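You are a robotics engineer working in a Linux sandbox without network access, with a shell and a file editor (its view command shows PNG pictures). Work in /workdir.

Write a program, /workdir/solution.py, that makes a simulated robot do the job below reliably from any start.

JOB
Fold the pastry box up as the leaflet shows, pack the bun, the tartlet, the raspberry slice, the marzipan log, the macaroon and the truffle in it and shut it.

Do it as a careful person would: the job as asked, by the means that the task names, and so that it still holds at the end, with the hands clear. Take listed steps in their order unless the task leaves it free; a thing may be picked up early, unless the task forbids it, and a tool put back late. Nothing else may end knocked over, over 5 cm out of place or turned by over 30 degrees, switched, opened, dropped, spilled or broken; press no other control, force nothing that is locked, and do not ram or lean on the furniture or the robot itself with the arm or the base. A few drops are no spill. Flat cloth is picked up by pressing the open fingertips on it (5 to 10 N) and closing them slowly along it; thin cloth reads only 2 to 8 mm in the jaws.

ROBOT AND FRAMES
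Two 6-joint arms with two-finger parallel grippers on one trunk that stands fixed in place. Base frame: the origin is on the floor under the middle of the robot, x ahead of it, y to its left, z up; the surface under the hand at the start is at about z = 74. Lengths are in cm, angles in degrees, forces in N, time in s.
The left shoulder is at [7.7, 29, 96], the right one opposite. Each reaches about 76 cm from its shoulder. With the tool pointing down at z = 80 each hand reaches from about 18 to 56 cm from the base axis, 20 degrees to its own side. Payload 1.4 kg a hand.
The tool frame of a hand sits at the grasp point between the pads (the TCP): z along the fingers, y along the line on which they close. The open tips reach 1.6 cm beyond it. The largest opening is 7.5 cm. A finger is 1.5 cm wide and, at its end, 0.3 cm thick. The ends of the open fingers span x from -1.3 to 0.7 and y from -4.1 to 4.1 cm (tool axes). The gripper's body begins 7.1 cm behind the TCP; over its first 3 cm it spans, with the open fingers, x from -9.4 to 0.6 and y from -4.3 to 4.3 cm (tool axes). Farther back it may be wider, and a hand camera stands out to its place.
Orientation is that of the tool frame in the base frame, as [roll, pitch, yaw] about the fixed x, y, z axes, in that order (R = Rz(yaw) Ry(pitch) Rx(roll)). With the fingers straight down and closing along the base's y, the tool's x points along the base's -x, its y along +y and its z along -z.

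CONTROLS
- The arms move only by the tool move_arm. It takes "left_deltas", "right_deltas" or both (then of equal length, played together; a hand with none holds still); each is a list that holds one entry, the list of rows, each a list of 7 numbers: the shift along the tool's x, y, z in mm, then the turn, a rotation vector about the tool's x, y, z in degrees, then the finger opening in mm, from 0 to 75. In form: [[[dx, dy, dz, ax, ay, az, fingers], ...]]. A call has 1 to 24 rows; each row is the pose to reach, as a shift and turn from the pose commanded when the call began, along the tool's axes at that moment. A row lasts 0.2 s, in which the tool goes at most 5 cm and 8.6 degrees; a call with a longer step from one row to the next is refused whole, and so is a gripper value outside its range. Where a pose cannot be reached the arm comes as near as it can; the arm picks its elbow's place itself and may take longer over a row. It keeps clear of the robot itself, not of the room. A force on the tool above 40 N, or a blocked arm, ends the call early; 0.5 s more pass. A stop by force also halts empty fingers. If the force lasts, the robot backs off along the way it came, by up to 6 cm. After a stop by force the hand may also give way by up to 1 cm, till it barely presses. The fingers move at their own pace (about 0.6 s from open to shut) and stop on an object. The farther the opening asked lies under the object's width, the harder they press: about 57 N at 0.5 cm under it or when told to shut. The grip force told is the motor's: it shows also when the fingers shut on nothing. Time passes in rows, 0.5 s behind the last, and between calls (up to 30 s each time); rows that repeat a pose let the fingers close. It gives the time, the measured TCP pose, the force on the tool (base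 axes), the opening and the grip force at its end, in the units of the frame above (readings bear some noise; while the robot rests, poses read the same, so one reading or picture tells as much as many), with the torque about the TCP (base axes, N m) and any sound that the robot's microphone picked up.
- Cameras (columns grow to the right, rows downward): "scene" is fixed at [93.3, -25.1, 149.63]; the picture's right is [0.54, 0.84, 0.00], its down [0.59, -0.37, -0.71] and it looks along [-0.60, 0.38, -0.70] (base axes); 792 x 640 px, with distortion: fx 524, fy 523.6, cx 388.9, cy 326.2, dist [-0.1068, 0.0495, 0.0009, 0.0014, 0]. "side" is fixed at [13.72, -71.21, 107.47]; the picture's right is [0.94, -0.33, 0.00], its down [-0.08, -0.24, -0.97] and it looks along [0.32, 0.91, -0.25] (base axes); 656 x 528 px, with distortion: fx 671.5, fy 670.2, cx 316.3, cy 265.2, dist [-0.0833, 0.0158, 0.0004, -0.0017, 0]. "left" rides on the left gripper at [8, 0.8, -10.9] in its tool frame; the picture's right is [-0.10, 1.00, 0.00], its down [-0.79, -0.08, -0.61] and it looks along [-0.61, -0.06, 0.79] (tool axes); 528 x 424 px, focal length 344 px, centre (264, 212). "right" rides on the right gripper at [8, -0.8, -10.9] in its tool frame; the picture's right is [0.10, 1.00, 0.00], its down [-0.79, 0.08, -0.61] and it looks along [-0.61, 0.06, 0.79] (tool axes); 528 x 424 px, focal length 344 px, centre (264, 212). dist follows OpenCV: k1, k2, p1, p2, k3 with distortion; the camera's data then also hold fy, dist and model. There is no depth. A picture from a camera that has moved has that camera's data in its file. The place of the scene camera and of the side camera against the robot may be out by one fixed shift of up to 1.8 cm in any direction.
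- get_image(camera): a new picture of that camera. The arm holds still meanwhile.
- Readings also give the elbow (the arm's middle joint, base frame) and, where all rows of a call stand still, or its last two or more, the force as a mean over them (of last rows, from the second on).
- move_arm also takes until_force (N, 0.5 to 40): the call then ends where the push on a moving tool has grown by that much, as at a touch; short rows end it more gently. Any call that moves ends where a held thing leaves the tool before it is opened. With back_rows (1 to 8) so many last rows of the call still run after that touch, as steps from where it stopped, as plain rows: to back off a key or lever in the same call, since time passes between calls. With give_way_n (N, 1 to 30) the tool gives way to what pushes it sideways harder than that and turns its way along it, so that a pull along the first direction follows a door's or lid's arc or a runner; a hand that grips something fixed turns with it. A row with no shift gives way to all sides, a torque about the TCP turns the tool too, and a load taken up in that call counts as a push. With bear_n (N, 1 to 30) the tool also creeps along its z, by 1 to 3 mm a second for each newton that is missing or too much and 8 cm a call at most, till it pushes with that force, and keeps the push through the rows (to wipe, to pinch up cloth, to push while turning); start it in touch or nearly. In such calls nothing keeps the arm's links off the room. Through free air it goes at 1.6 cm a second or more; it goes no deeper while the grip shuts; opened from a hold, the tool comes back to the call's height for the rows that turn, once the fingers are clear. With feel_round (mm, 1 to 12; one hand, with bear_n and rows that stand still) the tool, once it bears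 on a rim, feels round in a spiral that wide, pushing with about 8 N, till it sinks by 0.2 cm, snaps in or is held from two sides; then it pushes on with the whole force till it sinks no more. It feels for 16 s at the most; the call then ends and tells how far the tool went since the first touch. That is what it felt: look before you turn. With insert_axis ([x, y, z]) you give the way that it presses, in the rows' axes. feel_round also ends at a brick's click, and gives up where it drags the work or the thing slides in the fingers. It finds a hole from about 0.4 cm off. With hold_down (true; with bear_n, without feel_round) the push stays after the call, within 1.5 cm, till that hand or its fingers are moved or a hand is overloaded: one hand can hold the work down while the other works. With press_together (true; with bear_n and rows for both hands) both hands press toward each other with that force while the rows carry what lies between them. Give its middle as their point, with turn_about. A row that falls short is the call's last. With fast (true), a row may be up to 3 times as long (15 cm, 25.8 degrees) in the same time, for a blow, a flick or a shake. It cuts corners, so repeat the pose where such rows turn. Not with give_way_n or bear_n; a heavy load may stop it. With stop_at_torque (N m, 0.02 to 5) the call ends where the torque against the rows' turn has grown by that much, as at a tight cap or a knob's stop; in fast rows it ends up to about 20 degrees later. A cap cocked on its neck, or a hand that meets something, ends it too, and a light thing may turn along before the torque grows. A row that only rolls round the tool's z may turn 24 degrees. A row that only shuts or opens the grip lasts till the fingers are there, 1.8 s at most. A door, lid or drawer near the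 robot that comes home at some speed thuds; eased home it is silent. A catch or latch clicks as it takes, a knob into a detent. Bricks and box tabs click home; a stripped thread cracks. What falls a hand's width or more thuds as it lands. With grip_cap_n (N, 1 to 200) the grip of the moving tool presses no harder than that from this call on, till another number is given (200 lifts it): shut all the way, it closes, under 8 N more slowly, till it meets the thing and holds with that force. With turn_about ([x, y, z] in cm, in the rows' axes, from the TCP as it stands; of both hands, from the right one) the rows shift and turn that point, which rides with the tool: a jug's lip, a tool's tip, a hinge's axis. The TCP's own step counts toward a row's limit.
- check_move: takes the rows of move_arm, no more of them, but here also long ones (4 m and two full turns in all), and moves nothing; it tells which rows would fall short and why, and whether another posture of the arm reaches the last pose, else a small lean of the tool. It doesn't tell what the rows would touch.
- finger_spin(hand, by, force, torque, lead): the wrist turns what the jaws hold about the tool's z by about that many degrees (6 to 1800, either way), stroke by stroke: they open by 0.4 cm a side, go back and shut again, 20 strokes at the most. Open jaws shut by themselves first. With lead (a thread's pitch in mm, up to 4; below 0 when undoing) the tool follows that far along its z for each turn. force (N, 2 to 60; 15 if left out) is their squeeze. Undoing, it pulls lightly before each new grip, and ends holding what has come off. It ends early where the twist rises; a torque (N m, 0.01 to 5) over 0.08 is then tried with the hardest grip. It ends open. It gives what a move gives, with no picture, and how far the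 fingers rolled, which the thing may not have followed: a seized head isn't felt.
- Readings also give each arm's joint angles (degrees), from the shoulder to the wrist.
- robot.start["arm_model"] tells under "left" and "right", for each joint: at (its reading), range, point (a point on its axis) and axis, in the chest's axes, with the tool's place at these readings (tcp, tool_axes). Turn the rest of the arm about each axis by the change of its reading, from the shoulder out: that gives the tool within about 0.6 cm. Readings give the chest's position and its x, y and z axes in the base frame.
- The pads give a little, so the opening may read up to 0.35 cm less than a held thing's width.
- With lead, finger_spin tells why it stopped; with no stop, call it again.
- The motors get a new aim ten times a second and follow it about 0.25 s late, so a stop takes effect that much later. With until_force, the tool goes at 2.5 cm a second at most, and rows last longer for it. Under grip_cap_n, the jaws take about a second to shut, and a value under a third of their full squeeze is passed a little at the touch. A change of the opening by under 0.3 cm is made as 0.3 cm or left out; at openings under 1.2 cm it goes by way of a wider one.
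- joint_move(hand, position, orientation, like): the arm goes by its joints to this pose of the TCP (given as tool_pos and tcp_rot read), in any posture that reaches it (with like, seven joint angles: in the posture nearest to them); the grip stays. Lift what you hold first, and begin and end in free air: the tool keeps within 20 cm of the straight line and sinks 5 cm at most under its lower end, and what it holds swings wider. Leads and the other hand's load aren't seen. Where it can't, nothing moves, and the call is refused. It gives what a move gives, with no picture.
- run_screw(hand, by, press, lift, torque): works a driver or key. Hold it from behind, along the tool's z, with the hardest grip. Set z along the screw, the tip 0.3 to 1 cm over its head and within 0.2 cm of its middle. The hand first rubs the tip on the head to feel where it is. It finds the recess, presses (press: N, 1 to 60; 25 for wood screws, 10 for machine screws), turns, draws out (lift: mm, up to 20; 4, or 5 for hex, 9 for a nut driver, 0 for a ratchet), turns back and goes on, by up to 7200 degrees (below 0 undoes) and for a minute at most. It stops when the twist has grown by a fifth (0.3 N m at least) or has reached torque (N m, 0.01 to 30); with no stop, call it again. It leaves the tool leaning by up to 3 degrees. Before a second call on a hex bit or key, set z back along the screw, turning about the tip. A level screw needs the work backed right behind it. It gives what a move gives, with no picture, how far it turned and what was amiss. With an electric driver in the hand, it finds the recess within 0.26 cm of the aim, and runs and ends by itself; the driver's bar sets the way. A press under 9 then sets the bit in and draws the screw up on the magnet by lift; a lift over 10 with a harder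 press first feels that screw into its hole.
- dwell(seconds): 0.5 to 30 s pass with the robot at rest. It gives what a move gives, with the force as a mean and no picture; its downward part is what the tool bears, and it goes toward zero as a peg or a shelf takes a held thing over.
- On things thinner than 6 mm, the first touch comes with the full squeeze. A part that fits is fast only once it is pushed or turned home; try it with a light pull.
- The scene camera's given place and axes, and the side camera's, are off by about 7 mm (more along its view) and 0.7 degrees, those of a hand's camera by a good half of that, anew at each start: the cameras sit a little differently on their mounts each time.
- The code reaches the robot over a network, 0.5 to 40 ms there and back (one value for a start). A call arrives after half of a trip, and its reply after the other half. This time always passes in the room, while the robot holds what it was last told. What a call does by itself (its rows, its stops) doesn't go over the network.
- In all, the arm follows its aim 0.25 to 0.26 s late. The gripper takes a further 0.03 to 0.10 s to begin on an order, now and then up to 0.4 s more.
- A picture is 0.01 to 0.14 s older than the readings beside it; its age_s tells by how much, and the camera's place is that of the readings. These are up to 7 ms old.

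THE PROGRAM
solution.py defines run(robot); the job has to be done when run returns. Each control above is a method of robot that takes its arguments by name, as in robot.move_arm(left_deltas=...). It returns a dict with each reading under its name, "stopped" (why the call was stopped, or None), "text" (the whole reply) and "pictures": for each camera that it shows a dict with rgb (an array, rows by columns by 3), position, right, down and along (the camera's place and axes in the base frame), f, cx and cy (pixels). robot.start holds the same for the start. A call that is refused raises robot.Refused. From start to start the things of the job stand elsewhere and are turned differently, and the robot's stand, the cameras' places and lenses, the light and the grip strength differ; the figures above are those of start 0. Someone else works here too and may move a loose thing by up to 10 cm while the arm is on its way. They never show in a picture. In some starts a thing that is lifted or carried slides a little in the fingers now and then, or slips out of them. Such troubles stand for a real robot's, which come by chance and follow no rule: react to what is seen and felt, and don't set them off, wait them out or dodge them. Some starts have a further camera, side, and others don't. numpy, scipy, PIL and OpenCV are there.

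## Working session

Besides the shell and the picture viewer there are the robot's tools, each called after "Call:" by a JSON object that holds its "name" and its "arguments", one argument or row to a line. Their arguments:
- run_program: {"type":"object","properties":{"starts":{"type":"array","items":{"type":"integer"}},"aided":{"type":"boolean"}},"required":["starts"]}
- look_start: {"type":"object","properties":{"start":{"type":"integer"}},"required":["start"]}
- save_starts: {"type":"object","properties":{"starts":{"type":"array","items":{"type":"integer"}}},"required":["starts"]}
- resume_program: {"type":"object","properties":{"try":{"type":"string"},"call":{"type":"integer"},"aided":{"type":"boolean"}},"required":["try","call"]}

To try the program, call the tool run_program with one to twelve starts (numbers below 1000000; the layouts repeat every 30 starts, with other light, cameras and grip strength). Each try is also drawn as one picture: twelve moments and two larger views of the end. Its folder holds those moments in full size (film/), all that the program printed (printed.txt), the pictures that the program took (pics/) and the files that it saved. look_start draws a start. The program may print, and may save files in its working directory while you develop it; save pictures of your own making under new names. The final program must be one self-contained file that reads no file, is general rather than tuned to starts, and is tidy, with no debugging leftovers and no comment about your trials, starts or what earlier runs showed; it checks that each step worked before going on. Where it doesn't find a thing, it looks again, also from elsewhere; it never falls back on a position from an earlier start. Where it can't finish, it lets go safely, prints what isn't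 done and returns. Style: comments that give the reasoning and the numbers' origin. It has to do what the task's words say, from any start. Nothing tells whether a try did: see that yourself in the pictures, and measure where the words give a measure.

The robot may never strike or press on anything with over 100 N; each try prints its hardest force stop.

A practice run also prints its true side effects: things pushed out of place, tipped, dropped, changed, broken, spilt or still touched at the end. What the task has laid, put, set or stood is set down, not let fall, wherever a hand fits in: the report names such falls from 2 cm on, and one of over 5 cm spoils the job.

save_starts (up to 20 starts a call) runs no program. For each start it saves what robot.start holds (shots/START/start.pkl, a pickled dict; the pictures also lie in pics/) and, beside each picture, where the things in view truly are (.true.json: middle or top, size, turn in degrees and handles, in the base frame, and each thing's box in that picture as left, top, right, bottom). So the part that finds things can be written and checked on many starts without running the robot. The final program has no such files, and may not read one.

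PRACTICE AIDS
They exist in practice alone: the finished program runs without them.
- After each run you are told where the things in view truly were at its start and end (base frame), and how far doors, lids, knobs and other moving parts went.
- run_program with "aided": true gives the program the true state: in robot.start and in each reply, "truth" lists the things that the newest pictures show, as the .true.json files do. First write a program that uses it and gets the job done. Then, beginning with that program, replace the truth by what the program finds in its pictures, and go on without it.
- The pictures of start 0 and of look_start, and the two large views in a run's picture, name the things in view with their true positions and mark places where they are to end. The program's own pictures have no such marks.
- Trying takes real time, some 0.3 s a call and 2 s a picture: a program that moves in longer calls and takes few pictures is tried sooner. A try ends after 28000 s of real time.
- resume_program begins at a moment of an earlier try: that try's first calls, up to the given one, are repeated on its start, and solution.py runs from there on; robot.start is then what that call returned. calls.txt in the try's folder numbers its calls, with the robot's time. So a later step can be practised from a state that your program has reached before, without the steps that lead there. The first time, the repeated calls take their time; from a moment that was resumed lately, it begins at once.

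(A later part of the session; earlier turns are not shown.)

View /tmp/m.png

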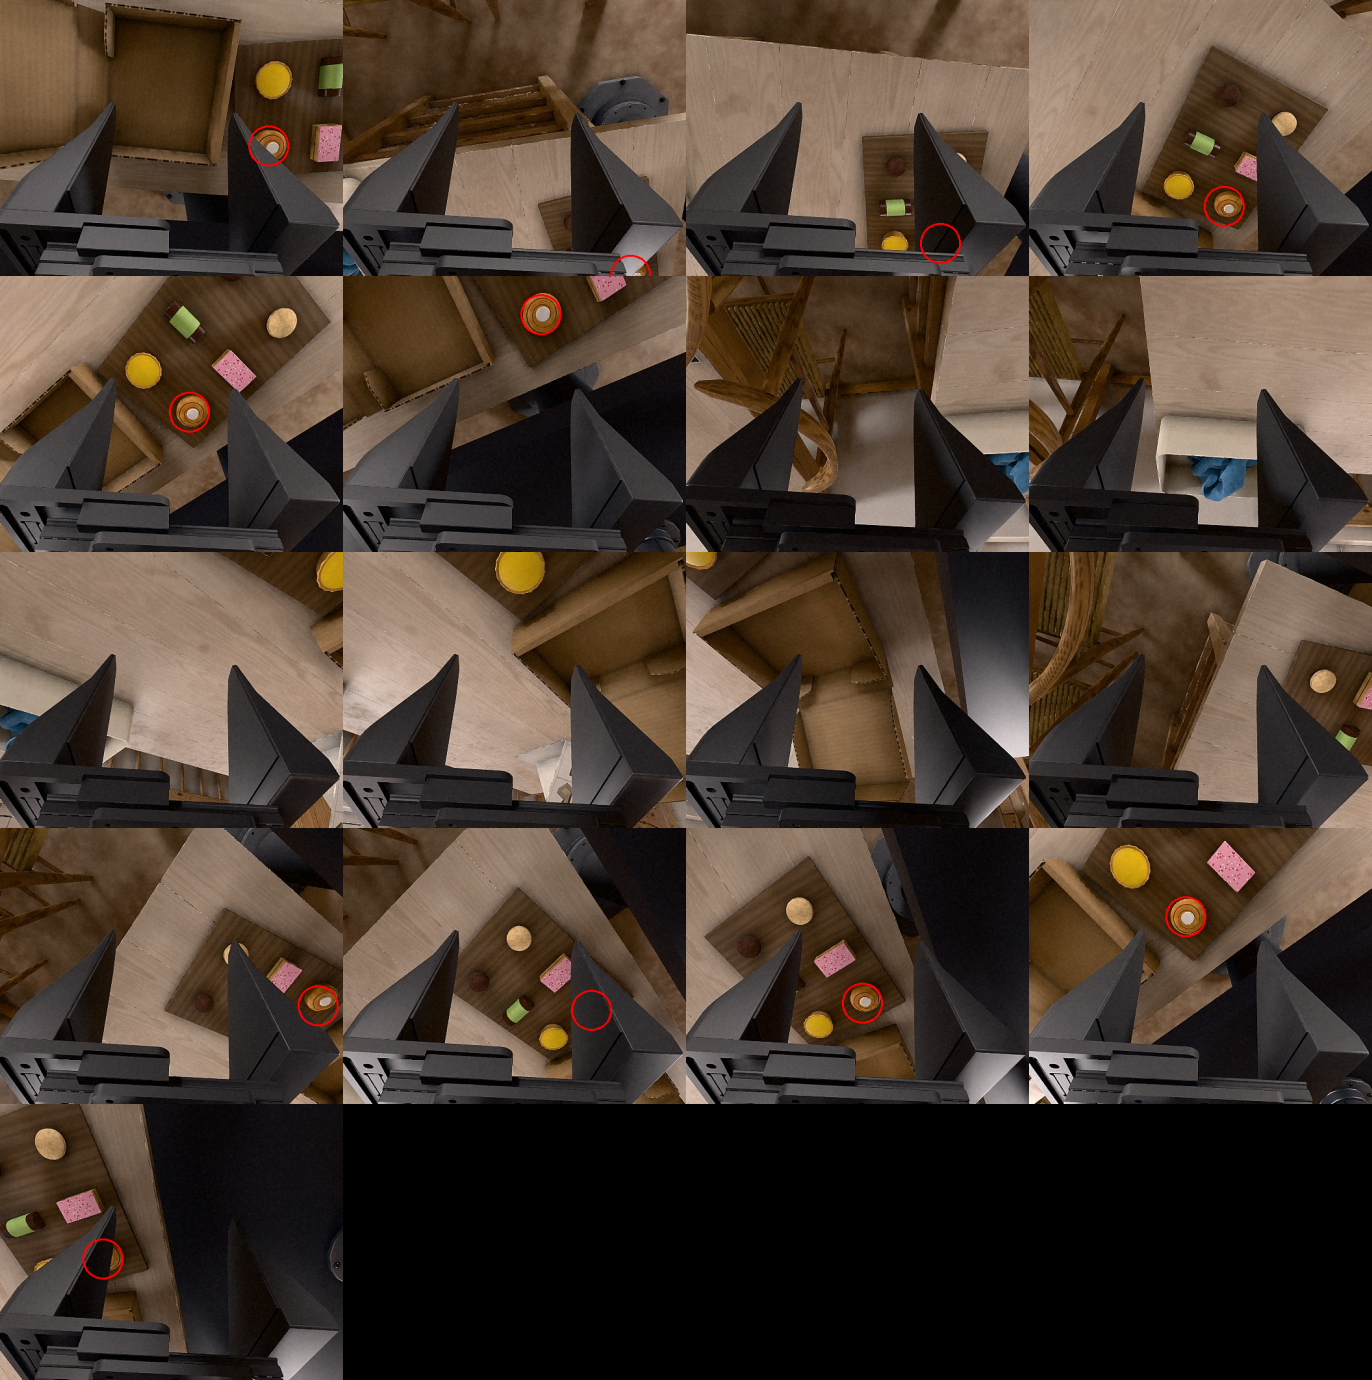

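```bash
cd /workdir && wc -l src/*.py && cat src/55_fold.py
```

```text
    73 src/00_head.py
   276 src/10_arm.py
   146 src/20_model.py
   267 src/30_vision.py
    87 src/40_calibrate.py
    80 src/45_ground.py
    84 src/50_plan.py
   513 src/55_fold.py
   182 src/60_pastry.py
   169 src/65_pack.py
   490 src/70_job.py
    26 src/80_run.py
  2393 total
# ----------------------------------------------------------------------------------------- folding

# All poses from here on are in the box's frame.  A crease that is held for some seconds keeps about
# 0.62 of its angle beyond the first 6 degrees, so each fold goes far past its aim.
FREE_GRIP = 200                  # the cap that lifts the cap
FLIPS = (1, -1)                  # the two ways round in which a hand can close across a line
SKEWS = (0, 12, 22, 30)          # leaning about the closing line adds to the reach


def rest_after(angle):
    return 0.62 * (angle - 6)


def sink(press):
    """How far below the surface the tips read under a press: the pads and the links give."""
    return 0.2 + 0.022 * press


class Hinge(namedtuple("Hinge", "point out flip skew", defaults=(0,))):
    """Poses about a crease.  The flat flap lies along `out` from `point`; the hand closes across the
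    crease, with its outer finger on the flap's side."""

    def step(self, u, z, roll, opening, anchor=0.0, press=0.0, share=None):
        """The hand rolled so that its outer finger rises.  The point that lies u outward of the crease
        and z above it is the inner tip (anchor -1), the outer one (1) or between; `share` says the same
        of where the hand presses down."""
        out = np.array(self.out, float)
        R = turn(np.cross(out, UP), roll) @ pointing_down(self.flip * out)
        half = self.flip * R[:, 1] * opening / 2
        tip = self.point + u * out + z * UP - anchor * half - 0.65 * sin(self.skew) * R[:, 2]
        at = tip + (anchor if share is None else share) * half * (1 + 0.4 / max(opening, 2))
        return Step(tip, R @ turn(Y, -self.skew), opening, -press * UP, at)

    def gripping(self, angle, opening, depth=1.3, press=0.0):
        """The hand lined up with the flap at this angle, its tips `depth` from the crease."""
        step = self.step(depth * cos(angle), depth * sin(angle), angle - 90, opening, press=press)
        return step._replace(at=np.array(self.point))


def hovering(step):
    height = max(step.tip[2], 7.5 + abs(step.R[2, 1]) * step.opening / 2)
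    return step._replace(tip=np.r_[step.tip[:2], height], force=None)


# Flaps that lie on the table: where the hand works on the crease, the way out, and the flap's length.
FLAPS = {
    "left side": ((-9.15, 0, 0), (-1, 0, 0), 4.8), "right side": ((9.15, 0, 0), (1, 0, 0), 4.8),
    "left lid wing": ((-8.67, 22, 0), (-1, 0, 0), 3.96), "right lid wing": ((8.67, 22, 0), (1, 0, 0), 3.96),
    "lid flap": ((0, 28.3, 0), (0, 1, 0), 3.97), "wall top": ((0, -12.96, 0), (0, -1, 0), 5.37),
}


def hinges(name):
    """At the wall top the fingers' plates have to pass between the ears, so they are set in the middle."""
    point, out, _ = FLAPS[name]
    return [Hinge(tuple(point + (2.3 * flip * X if name == "wall top" else 0 * X)), out, flip) for flip in FLIPS]


def pinch_step(hinge, inside, roll, opening, press=22, share=-1.0, inward=5):
    """The inner tip presses on the card, `inside` the crease.  Its friction and the arm's inward push
    bear the squeeze."""
    step = hinge.step(-inside, HALF_CARD - sink(press) + 0.3 * sin(max(roll, 0)), roll, opening, -1, press, share)
    return step._replace(force=step.force - inward * np.array(hinge.out))


def pinch_poses(hinge, length):
    landing = pinch_step(hinge, 6.8 - length, 0, 7.5)
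    return [hovering(landing), landing, pinch_step(hinge, 1.5, 26, length + 1.5)]


def pinch_up(job, hinge, length, angle, jams):
    """Lifts a flap off the table.  The inner tip holds the blank down inside the crease, the outer one
    squeezes on the flap's edge, and the hand rolls about the inner one.  The squeeze is too light to
    buckle the card."""
    arm, level = job.left, -2.3                           # the inner tip stands on card, the outer on the table
    reach, shut, top, squeeze = length * cos(angle), length - 0.7, 28, 11
    inside = min(6.8 - reach, 2.4)
    wide, snug = inside + reach + 0.7, inside + reach + 0.1
    job.approach(arm, hinge.step(-inside, max(1.2, length * sin(angle) + 0.6), level, wide, -1))
    # The fingers close under a light press only: under the full one they judder and jam.  Even the last
    # bit of the way may jam them, so after each jam the press is less.
    firm = 22 - 4 * (jams % 3)
    job.act(arm, [hinge.step(-inside, 0, level, wide, -1), pinch_step(hinge, inside, -3, wide, 7, -0.3, 0)], 0.2)
    job.act(arm, [pinch_step(hinge, inside, -3, snug, 7, -0.3, 0)] * 2
            + [pinch_step(hinge, inside, -3, snug, firm, -0.7, 0)], 0.25)
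    job.act(arm, [pinch_step(hinge, inside, -3, snug, firm, -0.7, squeeze - 6)._replace(opening=shut)] * 4, 0.3,
            grip_cap_n=squeeze)
    for roll in np.linspace(0, top, 4)[1:]:
        inside = max(arm.opening - length + 0.1, 0)
        steps = [pinch_step(hinge, inside, roll, arm.opening, press, inward=press + squeeze - 28)
                 for press in range(22, 15, -1)]
        steps = [step for step in steps if job.fits(arm, step, 2) and arm.strain(job.box.step(step)) < 0.9]
        if not steps:
            break
        job.act(arm, [steps[0]._replace(opening=shut)], 0.15, grip_cap_n=squeeze)
        job.wait(5 if roll == top else 1.5)
    # The press goes first: opening under it would wedge the inner tip into the table.
    job.act(arm, [hinge.step(-inside, 0.1, roll, arm.opening, -1)._replace(opening=shut)], 0.4)
    job.act(arm, [hinge.step(-inside, 0.8, roll, min(arm.opening + 1.5, 7.5), -1),
                  hinge.step(-inside, 2.5, 10, 7.5, -1), hinge.step(-inside, 7, 0, 7.5, -1)], grip_cap_n=FREE_GRIP)


def overfold_poses(hinge, length, top):
    return [hinge.step(length + 1.5, 2, -12, 5, 1), hinge.gripping(78, 0), hinge.gripping(top, 0, press=6),
            hinge.gripping(90, 4, 8)]


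def overfold(job, hinge, length, angle, top, least=1.2):
    """Takes a raised flap by its faces, the tips `least` from the crease, and folds it to `top`.
    Pressing down at the crease keeps the rest of the box from tipping up."""
    arm = job.left
    lean = next((a for a in np.arange(np.clip(70 - angle, 0, 25), 0, -2)
                 if job.fits(arm, hinge.step(length + 1, 3, -a, 5, 1))), 0)
    # The outer tip goes as far under the flap as it can without touching the table, where it would jam.
    u, z = length * cos(angle), length * sin(angle)
    overlap = min(z / cos(lean) - 0.25, length - least)
    u, z = u - overlap * sin(lean), z - overlap * cos(lean) - 0.2
    opening = min(overlap * np.tan(np.radians(abs(90 - lean - angle))) + 2.6, 7)
    outside = lambda gap, back: hinge.step(u + gap + back * sin(lean), z + back * cos(lean), -lean, opening, 1)
    job.approach(arm, outside(0.9, overlap + 1))
    job.act(arm, [outside(0.9, 0.3), outside(0, 0)], 0.3)
    # The shutting fingers draw the flap into line with them, and the blank slides to suit.
    job.box.place[:2] += (job.box.R @ hinge.out)[:2] * (u - z * np.tan(np.radians(lean)) - opening / 2 / cos(lean))
    depth = length - overlap
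    job.act(arm, [hinge.gripping(90 - lean, 0, (z + opening / 2 * sin(lean)) / cos(lean))] * 2
            + [hinge.gripping(90 - lean, 0, depth)] * 3)
    if arm.opening < 0.08:                                # card reads 0.2
        raise Trouble("the fingers missed a flap")
    hold = 8
    if overlap < 2:
        top, hold = min(top, 105), 3                      # too little in hand for the full fold
    top = next((a for a in range(top, 70, -1) if job.fits(arm, hinge.gripping(a, 0, depth), 1)), 70)
    job.act(arm, [hinge.gripping(a, 0, depth, press=6) for a in np.linspace(90 - lean, top, 6)], 0.5)
    job.wait(hold)
    loose = max(rest_after(top) + 10, 90 - lean)
    job.act(arm, [hinge.gripping(a, 0, depth, press=3) for a in np.linspace(top, loose, 4)]
            + [hinge.gripping(loose, 4, depth)] * 2
            + [hinge.gripping(loose, 4, length + 1.5), hinge.gripping(90, 4, 8)])


def flatten_step(hinge, length, angle, z, press=0.0, wider=0.0):
    """The hand astride a flap, the inner tip standing a flap's length inside the crease and the outer
    pad on the flap's back."""
    inside, roll = length + 0.1, np.clip(angle - 80, 3, 28)
    if angle > 90 + roll:
        opening = (HALF_CARD * (1 + cos(angle)) + inside * sin(angle)) / sin(angle - roll)
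    else:
        opening = inside * cos(roll) + length * cos(angle - roll) + HALF_CARD
    return hinge.step(-inside - press * roll / 860, z, roll, min(opening + wider, 7.5), -1, press)


def flatten_poses(hinge, length):
    return [flatten_step(hinge, length, 75, 7, 0, 1.2), flatten_step(hinge, length, 160, 0, 16)]


def flatten(job, hinge, length, angle, top=160):
    """Squeezes a standing flap down further than a hand that holds it could lean.  It gets within about
    8 degrees of `top`."""
    at, low = lambda *a: flatten_step(hinge, length, *a), HALF_CARD - sink(16) + 0.1
    job.approach(job.left, at(angle, 6, 0, 1.2))
    landing = [at(angle, 1, 0, 1.2), at(angle, 0.2, 0, 1.2), at(angle, low, 16, 1.2), at(angle, low, 16, 0.6)]
    job.act(job.left, landing, 0.3)
    job.act(job.left, [at(a, low, 16) for a in np.repeat(np.linspace(angle, top, 12), 2)], 0.3)
    job.wait(8)
    job.act(job.left, [at(top, 0.2)] * 2 + [at(a, 0.5) for a in np.linspace(top, 90, 5)]
            + [at(90, 1, 0, 1), at(90, 7, 0, 1)], 0.5)


def holding(flip, skew, y, roll, press):
    """Shut fingertips that press the box on the table, or hover 2 cm over that spot.  The fingers'
    plates are set in the middle of the box, where they pass between the ears."""
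    hinge = Hinge((flip * (2.3 - 0.1 * skew), y, 0), (0, -1, 0), flip, skew)
    return hinge.step(0, HALF_CARD - sink(press) if press else 2, roll, 0, 0, press)


def hold_need(arm, *spot):
    return Need(arm, {(flip, skew, *spot): [hovering(holding(flip, skew, *spot, 0)), holding(flip, skew, *spot, 17)]
                      for skew in SKEWS for flip in FLIPS})


def hold_down(job, arm, way, check=True):
    job.approach(arm, holding(*way, 0), check)
    press = next((press for press in range(17, 8, -1) if arm.strain(job.box.step(holding(*way, press))) < 0.8), 8)
    job.act(arm, [holding(*way, 4), holding(*way, press)], 0.25)


def let_go(job, arm, way):
    job.act(arm, [holding(*way, 0), hovering(holding(*way, 0))], 0.4)


# The ears: the corner that each turns about, and how far it is folded.  They come to rest square: one
# that overhangs the crease of the front or back wall would be lifted by that wall as it rises.
EARS = {"right back ear": (1, 1, 153), "left back ear": (-1, 1, 153),
        "left front ear": (-1, -1, 150), "right front ear": (1, -1, 150)}


def ear_step(name, flip, angle, opening, z=2.6):
    """The grip is far enough out for the fingers' plates to pass over the side wall."""
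    sx, sy, _ = EARS[name]
    along = turn(UP, angle * sx * sy) @ (sy * Y)
    return Step(np.array([9.15 * sx, 7.82 * sy, z]) + along * (3.4 if flip > 0 else 4.8),
                pointing_down(flip * np.cross(UP, along)), opening)


def ear_need(arm, name):
    angles = np.linspace(0, EARS[name][2] - 6, 6)
    return Need(arm, {flip: [ear_step(name, flip, 0, 3, 7.5)] + [ear_step(name, flip, a, 0) for a in angles]
                      for flip in FLIPS})


def fold_ear(job, name, flip):
    arm, angle, at = job.left, job.box.angles[name], lambda *a: ear_step(name, flip, *a)
    job.approach(arm, at(angle, 3.4, 6.5))
    job.act(arm, [at(angle, 3.4)] + [at(angle, 0)] * 4, 0.5)
    if arm.opening < 0.08:
        raise Trouble(f"the fingers missed the {name}")
    top = next((a for a in range(EARS[name][2], 90, -2) if job.fits(arm, at(a, 0), 1)), 90)
    job.act(arm, [at(a, 0) for a in np.linspace(angle, top, 22)])
    job.wait(8)
    rest = job.box.angles[name] = rest_after(top)
    job.act(arm, [at(a, 0) for a in np.linspace(top, rest, 8)] + [at(rest, 2.5)] * 3 + [at(rest, 2.5, 8)])


# ---------------------------------------------------------------------------------- the front wall

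# The wall top and the inner wall, creased beforehand, stand up from the front wall like a hook.  The
# left hand holds the base down.  The right one raises the wall against the ears with its outer
# finger, and closes the other over the hook to push it down inside, till its tabs click into the base.

def forward(angle):
    """The direction of a front panel that is folded this far from flat."""
    return np.array([0, -cos(angle), sin(angle)])


def hook_step(way, front, angle, opening, depth=2.6, force=0.0):
    step = Hinge(-8.15 * Y + 4.81 * forward(front), (0, -1, 0), *way).gripping(angle, opening, depth)
    return step._replace(force=force * forward(front + 90), at=step.tip)


def scoop_step(way, y, z, lean, opening, inward=0.0, down=0.0):
    """The outer tip at (y, z)."""
    step = Hinge((0, 0, 0), (0, -1, 0), *way).step(-y, z, -lean, opening, 1, 0, 0)
    return step._replace(force=inward * Y - down * UP)


def under_flap(crease, length, lean, opening, angle, push=0.0):
    """The outer tip 1.3 cm past a front panel's edge, whichever of the two touches first."""
    edge = crease * Y + length * forward(angle) + HALF_CARD * forward(angle - 90)
    _, y, z = edge - 1.3 * forward(max(angle, 90 - lean))
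    return y, max(z, 0.3), lean, opening, push * sin(angle), -push * cos(angle)


def under_hook(*args):
    return under_flap(-12.96, 5.37, 48, 2, *args)


def under_wall(*args):
    return under_flap(-8.15, 4.81, 40, 7.5, *args)


def tipping(hinge, angle, pitch, opening, depth=2.5):
    """A grip on a side wall, with the base tipped up about the back wall's crease."""
    step, R = hinge.gripping(angle, opening, depth), turn(X, -pitch)
    return step._replace(tip=8.15 * Y + R @ (step.tip - 8.15 * Y), R=R @ step.R)


def scoop_needs(job):
    poses = lambda way: [scoop_step(way, -22, 6, 48, 4.5), scoop_step(way, -22, 0.8, 48, 4.5),
                         scoop_step(way, *under_hook(98))]
    return [Need(job.left, {grip: [tipping(*grip, 0, 3, 6.5), tipping(*grip, 7, 0)] for grip in job.handles((0,))}),
            hold_need(job.left, -11.2, 24),
            Need(job.right, {(flip, skew): poses((flip, skew)) for skew in SKEWS for flip in FLIPS})]


def scoop_hook(job, grip, hold, way):
    """The left hand tips the box onto a fingertip of the right one, and presses the front wall down again.
    That finger then pushes the inner wall up.  A push on its end bends the crease that is farther from
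    there; a grip on its faces would bend the nearer one, which has to stay straight."""
    left, right, start, at = job.left, job.right, max(job.hook(), 20), lambda *a: scoop_step(way, *a)
    job.approach(right, at(-22, 0.9, 48, 4.5))
    job.take_side(*grip)
    job.act(left, [tipping(*grip, 7, 0)], 0.3)
    job.act(right, [at(under_hook(start)[0] + 0.3, under_hook(start)[1] - 0.1, 48, 4.5)], 0.25)
    job.act(left, [tipping(*grip, 5, 0)] + [tipping(*grip, 5, 3)] * 3 + [tipping(*grip, 5, 3, 8)], 0.5)
    hold_down(job, left, hold, check=False)
    job.act(right, [at(*under_hook(a, 4)) for a in np.linspace(start, 98, 9)], 0.12)
    job.wait(5)
    job.act(right, [at(*under_hook(a)) for a in (80, 60, 45)] + [at(-19, 4, 48, 2), at(-19.5, 7, 48, 2)], 0.4)


def on_wall(front, push):
    """The outer tip low on the wall, so that the inner one can come down far enough later."""
    _, y, z = -8.15 * Y + 2.2 * forward(front) + HALF_CARD * forward(front - 90)
    return y, z, np.interp(front, (50, 90), (46, 58)), 7.5, push * sin(front), -push * cos(front) / 2


def tucking(top, inner, inward, down):
    """The outer tip on the upright wall and the inner one 3.9 cm along the inner wall."""
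    crease = 0.68 * forward(90 + top) + [0, 0.15, 4.81]
    _, y, z = crease + 3.9 * forward(90 + top + inner) + HALF_CARD * forward(top + inner)
    rise = max(z - 2.2, 0)
    return -8.3, z - rise, np.degrees(np.arctan2(rise, y)), np.hypot(rise, y), inward, down


def front_need(arm):
    def poses(way):
        return [hook_step(way, 0, 62, 4, 7), hook_step(way, 0, 62, 0), hook_step(way, 58, 90, 0),
                scoop_step(way, -14.5, 0.8, 40, 7.5), scoop_step(way, *on_wall(90, 0)),
                scoop_step(way, -8.3, 1, 0, 2.4), scoop_step(way, -9, 7, 0, 4)]
    return Need(arm, {(flip, skew): poses((flip, skew)) for skew in SKEWS for flip in FLIPS})


def lift_front(job, way, top=58):
    """Draws the front wall up by its hook, till it rests high enough for a fingertip to go under it."""
    arm, front, hook = job.right, job.box.angles["front wall"], job.hook()
    at = lambda *a, **k: hook_step(way, *a, **k)
    angle = min(front + hook, 90)
    job.approach(arm, at(front, angle, 4, 7))
    job.act(arm, [at(front, angle, 4)] + [at(front, angle, 0)] * 4)
    if arm.opening < 0.08:
        raise Trouble("the fingers missed the inner wall")
    job.act(arm, [at(a, min(a + hook, 90), 0, force=4) for a in np.linspace(front, top, 6)], 0.3)
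    job.wait(5)
    rest = rest_after(top)
    job.act(arm, [at(rest, 90, 0)] + [at(rest, 90, 4)] * 2 + [at(rest, 85, 4, 7)])


def raise_front(job, way):
    """Pushes the front wall upright once.  It springs back to about 52 degrees."""
    arm, front, at = job.right, job.box.angles["front wall"], lambda *a: scoop_step(way, *a)
    y, z = under_wall(front, 0)[:2]
    job.approach(arm, at(y - 3, z + 4, 40, 7.5))
    job.act(arm, [at(y - 2.2, z + 1, 40, 7.5), at(y - 1.7, z - 0.2, 40, 7.5)], 0.4)
    job.act(arm, [at(y, z - 0.1, 40, 7.5)], 0.2)
    job.act(arm, [at(*under_wall(a, 5)) for a in np.linspace(front, 90, 5)[1:]], 0.12)
    job.wait(4)
    job.act(arm, [at(*under_wall(a, 0)) for a in (80, 65, 50)] + [at(-13.5, 3.5, 40, 7.5), at(-14, 6, 40, 7.5)], 0.4)


def tuck_front(job, way):
    """Pushes the wall upright and the inner wall down inside it.  The hand ends astride both."""
    arm, front, hook, at = job.right, job.box.angles["front wall"], job.hook(), lambda *a: scoop_step(way, *a)
    y, z = on_wall(front, 0)[:2]
    job.approach(arm, at(y - 4, z + 3, 46, 7.5))
    job.act(arm, [at(y - 2, z, 46, 7.5)], 0.4)
    job.act(arm, [at(*on_wall(a, 4)) for a in np.linspace(front, 90, 3)], 0.2)
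    # The push on the hook helps to hold the wall up, so the outer tip pushes lightly: each degree past
    # upright levers the ears 8 degrees inward, under the hook.  Easing off once lets them spring back.
    # The hook pushes back with 1 N for every 5.5 degrees that it is bent from where it rests.
    stages = [(50, 0, 4), (90, 0, 3), (90, 15, 3), (75, 0, 3),
              (90, 0, 4), (90, 20, 5), (90, 40, 5), (90, 55, 4), (90, 67, 3)]
    path = [on_wall(90, 4)] + [tucking(top, inner, inward, np.clip((top + inner - max(hook, 58)) / 5.5, 0, 11))
                               for top, inner, inward in stages if hook < 80 or top + inner > hook - 5]
    for a, b in zip(path, path[1:]):
        job.act(arm, [at(*stage) for stage in np.linspace(a, b, 6)[1:]], 0.3)


def lock_front(job, way):
    arm, at = job.right, lambda *a: scoop_step(way, *a)
    squeezing = lambda z, down: at(-8.3, z, 0, 1, 0, down)._replace(opening=0)
    astride = [at(-9.3, 7, 0, 6), at(-9.3, 1.8, 0, 6)]
    if job.hook() < 145:
        tuck_front(job, way)
    else:
        job.approach(arm, astride[0])
        job.act(arm, astride, 0.3)
    for again in (True, False):
        # The full squeeze brings the tabs over their slots, and a light one, sliding down, draws them in.
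        job.act(arm, [at(-8.3, 1.8, 0, 2.3)] * 2 + [squeezing(1.8, 0)] * 6)
        if not 0.7 < arm.opening < 1.1:                   # the two walls with an ear between them read 0.85
            break
        job.act(arm, [squeezing(1.8, 0)] * 3, grip_cap_n=8)
        job.act(arm, [squeezing(1.2, 6)] + [squeezing(0.7, 12)] * 6 + [squeezing(1, 3)], 0.15, grip_cap_n=8)
        job.act(arm, [at(-9, 1.9, 0, 2.4)] * 3 + [at(-9, 7, 0, 2.4), at(-7.6, 7, 36, 0)], 0.4, grip_cap_n=FREE_GRIP)
        # The backs of the fingers press the rim's inner edge down, which takes the tabs home.
        job.act(arm, [at(-6.8, 5.5, 36, 0)] + [at(-6.8, 4.5, 36, 0, 0, 5)] * 8 + [at(-7.6, 7, 36, 0)], 0.2)
        if "click" in job.heard or not again:
            return
        job.act(arm, astride, 0.3)
    job.act(arm, [at(-9.5, 1.9, 0, 6)] * 3 + [at(-9.5, 6.5, 10, 6)], 0.4)


# ----------------------------------------------------------------------- the back wall and the lid

def backward(angle):
    return np.array([0, cos(angle), sin(angle)])


def flap_step(flip, back, opening, depth=2.0):
    """A grip on the lid's flap, with the back wall and the lid raised as one by `back`."""
    return Hinge(8.15 * Y + 20.15 * backward(back), (0, 1, 0), flip).gripping(min(82 + back, 138), opening, depth)


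def push_step(skew, angle, along, slope, gap=0.0):
    """Shut fingertips, pointing down at `slope`, `along` cm up the outside of the lid, which stands at
    `angle` to the table.  The back wall takes 0.82 of that angle until it is upright.  While the lid is
    flatter than the fingers' backs (20 degrees), its end rests on them."""
    off = HALF_CARD + 0.3 + gap + (15.35 - along) * np.tan(np.radians(max(slope + 20 - angle, 0)))
    z = unit(skew * X - backward(slope))
    x = unit(-X + z * z[0])
    return Step(8.15 * Y + 4.8 * backward(min(0.82 * angle, 90)) + along * backward(angle) + off * backward(angle - 90),
                np.column_stack([x, np.cross(z, x), z]), 0)


def behind_lid(skew, angle):
    """The first poses of a push: over the lid's end, under it, and by its outside."""
    _, y, z = 8.15 * Y + 4.8 * backward(0.82 * angle) + 15.35 * backward(angle)
    near = push_step(skew, angle, 13, 40, 0.5)
    return [push_step(skew, angle, 13, 70)._replace(tip=np.array([0, y + 3.7, z + 7])),
            near._replace(tip=np.array([0, y + 2, max(near.tip[2], 4)])), near]


def raising_step(skew, angle):
    return push_step(skew, angle, np.interp(angle, (65, 90), (13, 12)), np.interp(angle, (40, 115), (40, 60)))


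def shutting_step(skew, angle):
    return push_step(skew, angle, np.interp(angle, (55, 100), (12, 9)), np.interp(angle, (55, 160), (42, 60)))


def tucker_step(way, y, z):
    return Hinge((0, 0, 0), (0, -1, 0), *way).step(-y, z, -45, 0)


def lid_needs(job):
    """What the left hand needs to lift the lid by its flap and to push it, and the right one to hold the
    base and to guide the flap in."""
    lifts = lambda flip: [flap_step(flip, 0, 4, 6)] + [flap_step(flip, back, 0) for back in (0, 30, 60)]
    pushes = lambda skew: (behind_lid(skew, 18) + [raising_step(skew, 115)]
                           + [shutting_step(skew, a) for a in (100, 160, 192)])
    tucks = lambda way: [tucker_step(way, *point) for point in ((-10, 4), (-6.4, 6.9))]
    return [Need(job.left, {flip: lifts(flip) for flip in FLIPS}),
            Need(job.left, {skew: pushes(skew) for skew in (0.5, 0.4, 0.6, 0.3, 0.7)}),
            hold_need(job.right, -2.5, -22),
            Need(job.right, {(flip, skew): tucks((flip, skew)) for skew in SKEWS for flip in FLIPS})]


def lift_lid(job, flip):
    """Lifts the lid by its flap, till it rests high enough for the fingers to go under it."""
    arm, back, at = job.left, job.box.angles["back wall"], lambda *a: flap_step(flip, *a)
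    job.approach(arm, at(back, 4, 6))
    job.act(arm, [at(back, 4)] + [at(back, 0)] * 4)
    if arm.opening < 0.08:
        raise Trouble("the fingers missed the lid's flap")
    top = next((a for a in range(65, 40, -1) if job.fits(arm, at(a, 0), 1)), 40)
    job.act(arm, [at(a, 0) for a in np.linspace(back, top, 12)], 0.5)
    job.wait(5)
    job.act(arm, [at(a, 0) for a in np.linspace(top, 37, 6)] + [at(37, 4)] * 2 + [at(37, 4, 7)])
    job.box.angles["back wall"] = 20


def get_behind_lid(job, skew):
    over, *under = behind_lid(skew, job.lid())
    job.approach(job.left, over)
    job.act(job.left, under, 0.5)


def leave_lid(job, skew, angle):
    over, under, _ = behind_lid(skew, angle)
    job.act(job.left, [under._replace(tip=under.tip + Y), over._replace(tip=over.tip + Y)], 0.5)


def raise_back(job, skew):
    start = job.lid()
    get_behind_lid(job, skew)
    job.box.angles.update({"back wall": 43, "lid": 8})
    job.act(job.left, [raising_step(skew, a) for a in np.linspace(start, 115, 14)], 0.3)
    job.wait(6)
    job.act(job.left, [raising_step(skew, a) for a in np.linspace(115, 45, 8)], 0.5)
    leave_lid(job, skew, 45)


def on_flap(angle):
    """Where the fingertips meet the lid's flap, 3 cm from its crease, when it is folded this far and the
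    lid stands 20 degrees open."""
    _, y, z = 8.05 * Y + 4.8 * UP + 15.35 * backward(160) + 3 * backward(160 + angle) + 0.4 * backward(70 + angle)
    return y, z


def shut_lid(job, skew, way):
    """The left hand pushes the lid over, which trails it by 5 degrees.  The right one stops the box from
    sliding, and then holds the flap in while its edge comes down past the front wall."""
    left, right = job.left, job.right
    pushing, tucker = lambda *angles: [shutting_step(skew, a) for a in angles], lambda *point: tucker_step(way, *point)
    job.approach(right, tucker(-10.5, 4.5))
    job.act(right, [tucker(-8.6, 3.8)], 0.15)
    start = job.lid()
    if start < 140:
        get_behind_lid(job, skew)
    else:
        job.approach(left, push_step(skew, start, 9, 60, 3))
    job.box.angles.update({"back wall": 52, "lid": 52})   # where it springs back to if it isn't held
    job.act(left, pushing(*np.linspace(start, 156, 18)), 0.25)
    job.act(left, pushing(160, 164), 0.15)
    job.act(right, [tucker(-11.5, 5), tucker(-11.5, 9.5)], 0.3)
    job.act(right, [tucker(*on_flap(a)) for a in range(35, 126, 15)], 0.15)
    job.act(left, pushing(*np.linspace(164, 175, 8)), 0.3,
            along=[job.box.step(tucker(*point)) for point in np.linspace(on_flap(125), (-6.3, 5.7), 8)])
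    # A flap that stands on the wall holds the hand 1.2 cm up; pushing on would bend it out.
    if (left.pose()[0] - job.box.step(*pushing(175)).tip)[2] > 0.95:
        job.act(left, pushing(168, 156), 0.15)
        job.act(right, [tucker(-14, 6)])
        job.act(left, pushing(*np.linspace(156, 100, 10)), 0.3)
        return job.act(left, [push_step(skew, 100, 9, 50, 4), push_step(skew, 100, 21, 50, 4)], 0.4)
    job.act(left, pushing(179), 0.15)
    job.act(right, [tucker(-9.5, 6.5)], 0.15)
    job.act(left, pushing(185, 192), 0.15)
    job.wait(8)
    job.act(left, pushing(185, 178), 0.15)
    job.act(right, [tucker(-14, 9)])
    job.act(left, [push_step(skew, 178, 9, 60, 5)], 0.15)
```

```bash
cd /workdir && cat src/65_pack.py && cat dev/ed.py
```

```text
# ----------------------------------------------------------------------------------------- packing

# A pastry weighs about 0.35 N and dents from 7 N on.  Fingers that find themselves well under their cap
# close by 0.3 cm more, which adds 2 N on the soft bun but 5 N or more on the others: hence their low cap.
BUN_GRIP, GENTLE_GRIP = 3.5, 2
EMPTY = 1                        # fingers that read less than this hold no pastry
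HOVER = 4.7                      # from here the camera sees a pastry whole, ahead of the fingers
OVER_BOARD, OVER_WALL = 4.3, 6.3  # how high a pastry's foot is carried: 1.3 cm over the others, and over the rim


def grip_step(place, heading, lean, opening, up=0):
    """The fingertips just over a pastry's foot; friction keeps them 0.3 cm higher.  The hand leans outward,
    which adds to its reach and lifts the fingers' slanted edge clear of the walls."""
    R = turn(UP, heading) @ turn(Y, -lean) @ DOWN
    return Step(place[:3] + (0.75 + up) * UP + R @ [0.15, 0, 0.45], R, opening)


def clearance(arm, step, points):
    """How far the points stay from the wedge of the fingers and from the camera."""
    local = (points - step.tip) @ step.R
    x, y, z = local.T
    wedge = np.max([z, x - 0.7, (1.28 * z - 0.6 - x) / 1.62, -9.4 - x,
                    (abs(y) + 0.36 * z - step.opening / 2 - 0.3) / 1.06, abs(y) - 5], 0)
    return min(wedge.min(), np.linalg.norm(local - arm.camera_place, axis=1).min() - 3)


def slot_of(name):
    return np.array([*PASTRIES[name].slot, HALF_CARD, 90])


def put_need(arm, box, name):
    """The headings and leans in which a hand has room to let go of a pastry in its slot.  The wedge
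    is drawn a little large, and a light touch only nudges the box."""
    earlier = list(PASTRIES)[:list(PASTRIES).index(name)]
    points = np.concatenate([box.marks()] + [points_of(other, slot_of(other)) for other in earlier])
    ways = {(90 + off, lean): grip_step(slot_of(name), 90 + off, lean, PASTRIES[name].width + 0.5)
            for off in ((0, -10, 10) if name in LONG else (0, -12, 12, -24, 24)) for lean in (28, 34, 22, 38, 16, 10)}
    room = {way: clearance(arm, step, points) for way, step in ways.items()}
    return Need(arm, {way: [step, hovering(step)]
                      for way, step in ways.items() if room[way] > min(max(room.values()), 0.1) - 0.5})


def pack_needs(job):
    """The back row is the hardest to reach."""
    return [put_need(job.right, job.box, name) for name, pastry in PASTRIES.items() if pastry.slot[1] > 0]


def choose_grip(job, name, place):
    """How well a pastry can be had (below 0 it can't), and the headings and leans to take it and to put
    it in.  It swivels in the soft grip as it lands, so the two leans may differ; and closing fingers
    turn a long one straight, so they may be set a little askew."""
    arm, box = job.right, job.box
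    points = np.concatenate([box.point(box.marks())]
                            + [points_of(*item) for item in job.pastries.items() if item[0] != name])
    ease = lambda *steps: min(min(arm.margin(step.tip, step.R) for step in steps) / 4, 1)
    puts = {way: ease(*map(box.step, steps)) - abs(way[0] - 90) / 200 - abs(way[1] - 26) / 300
            for way, steps in put_need(arm, box, name).ways.items()}
    headings = grid((place[3], place[3] + 180), range(-24, 25, 8)) if name in LONG else grid(range(0, 360, 10), [0])
    options = []
    for heading, askew in headings:
        for lean in range(-26, 43, 4):
            step, hover = (grip_step(place, heading + askew, lean, PASTRIES[name].width + 2.2, up) for up in (0, HOVER))
            worth = ease(step, hover)
            if worth > -1:
                spin = arm.joints_for(step.tip, step.R)[0][5]
                worth = min(worth, clearance(arm, step, points) + 0.4) - abs(askew) / 80 - abs(spin) / 2000
                put = max(puts, key=lambda way: puts[way] - abs(way[1] - lean) / 90)
                options.append((worth + puts[put] - abs(put[1] - lean) / 90, worth, (heading + askew, lean), put))
    return max(options)[1:] if options else (-1, None, None)


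def close_up(job, name, place):
    """Where the right hand's camera sees a pastry that is expected at this place, or None."""
    view = job.view(job.right)
    options = candidates(view, name, spots_in_view(view, place, 2.5, job.box), job.box)
    sure, _, found = max(options, key=lambda option: option[0], default=(0, name, place))
    return at_level(view, found, place[2]) if sure > 0.7 * SURE else None


def touch_down(job, at):
    """The height at which the fingertips meet the ground.  Pictures leave it in doubt by up to 0.8 cm, enough to
    take the bun by its dome.  A step of 0.5 cm that sinks less than half as far has touched, with 8 N at most."""
    arm, before = job.right, np.inf
    for up in np.arange(0.3, -1.8, -0.5):
        job.move(arm, [at(up)] * 2, 0.2)
        tip, R = arm.pose()
        height = tip[2] - 0.7 * abs(R[2, 0])             # the lower edge of the leaning fingers
        if before - height < 0.22:
            break
        before = height
    return height


def pick_up(job, name, way):
    """A last picture from just over the pastry and a touch beside it take out what the calibration leaves.
    Gives its place as this hand finds it."""
    arm, width, place = job.right, PASTRIES[name].width, job.pastries[name]
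    hover, ahead = grip_step(place, *way, 7.5, HOVER), turn(UP, way[0])[:, 0]
    job.travel(arm, hover, job.height(), grip_cap_n=FREE_GRIP)
    job.settle(arm, hover)
    found = close_up(job, name, place)
    if found is None or abs(sin(found[3] - place[3])) > 0.5:
        job.doubt(hover.tip, f"the {name} seems to have been moved")
        found = place
    # The view is slanted, so along it an error in the hand's height shows as a shift: half of that is believed.
    shift = found[:3] - place[:3]
    shift -= np.clip(shift @ ahead / 2, -0.6, 0.6) * ahead
    place = np.r_[place[:3] + shift + job.shortfall * ahead, found[3]]
    at = lambda opening, up=0: grip_step(place, *way, opening, up)
    wide = min(width + 2.2 + (5.4 * abs(sin(way[0] - place[3])) if name in LONG else 0), 7.5)
    job.move(arm, [at(wide, HOVER), at(wide, 2.5)], 0.4)
    job.settle(arm, at(wide, 2.5))
    place[2] = touch_down(job, partial(at, wide))
    job.move(arm, [at(wide, 1), at(wide)], 0.2)
    job.move(arm, [at(0)], grip_cap_n=BUN_GRIP if name == "bun" else GENTLE_GRIP)
    if width - 1.7 < arm.opening < width + 0.9:           # the pads and the pastry give by up to 1.1 cm
        return place
    # Fingers that miss the middle of a round pastry squeeze it out the other way, which tells where to aim next.
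    job.move(arm, [at(wide)] * 4 + [at(wide, HOVER), hover], 0.3)
    after = close_up(job, name, found)
    pushed = 0 if after is None else (after - found)[:3] @ ahead
    if abs(pushed) > 0.7:
        job.shortfall = np.clip(job.shortfall + 0.7 * np.sign(pushed), -0.7, 1.4)
    raise Trouble(f"the fingers missed the {name}")


def held_opening(arm, name):
    """The opening to ask for with a pastry in the fingers.  The slice would yield to one step of 0.3 cm
    after another, so it is left less than half a step, which the gripper doesn't make."""
    return max(arm.opening - 0.14, 0) if name == "raspberry slice" else 0


def emptied(job):
    """Whether the pastry has slipped out.  Empty fingers read up to 2 N, so under 3 N they are shut to tell."""
    if job.right.grip < 3:
        job.move(job.right, [Step(*job.right.pose(), 0)] * 7)
    return job.right.opening < EMPTY


def carry(job, name, place, way):
    """To over the place, no higher than need be."""
    arm, goal, steps = job.right, grip_step(place, *way, held_opening(job.right, name)), []
    (tip, R), end = arm.pose(), arm.joints_for(goal.tip, goal.R)[0]
    count = int(max(abs(end - arm.joints).max() / 4, np.linalg.norm(goal.tip - tip) / 2)) + 1
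    for share in np.linspace(0, 1, count + 1):
        p, R = arm.pose(arm.joints + share * (end - arm.joints))
        near = abs((p - job.box.origin) @ job.box.R)[:2].max() < 14      # half the box, half a pastry, a step and a cm
        steps.append(Step(np.r_[p[:2], TABLE + 0.4 + (OVER_WALL if near else OVER_BOARD)], R, goal.opening))
    over = goal._replace(tip=np.r_[goal.tip[:2], steps[-1].tip[2]])
    job.move(arm, steps + [over] * 2, 0.6, carrying=True)
    job.settle(arm, over)
    if emptied(job):
        raise Trouble("the pastry has slipped out")


def set_down(job, name, place, way):
    """Shutting the fingers again over it tells whether it has stayed down."""
    arm, at = job.right, lambda opening, up: grip_step(place, *way, opening, up)
    for spare in (0.5, 1.2, 2):
        held, wide = held_opening(arm, name), max(PASTRIES[name].width, arm.opening) + spare
        job.move(arm, [at(held, 1.7), at(held, -0.1)], 0.25, carrying=True)
        job.move(arm, [at(wide, -0.1)] * 4)
        job.move(arm, [at(wide, 2.5), at(wide, OVER_WALL)], 0.25)
        job.move(arm, [at(0, OVER_WALL)])
        if arm.opening < EMPTY:
            break
    job.pastries[name] = place


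def sub(f,a,b):
    s=open(f).read(); assert s.count(a)==1,(f,a,s.count(a)); open(f,'w').write(s.replace(a,b))
def between(f,a,b,new):
    s=open(f).read(); i=s.index(a); j=s.index(b,i) if b else len(s); open(f,'w').write(s[:i]+new+s[j:])
H,A,M,V,C,G,P,F,K,J=['/workdir/src/'+n+'.py' for n in '00_head 10_arm 20_model 30_vision 40_calibrate 45_ground 50_plan 55_fold 60_pastry 70_job'.split()]
```

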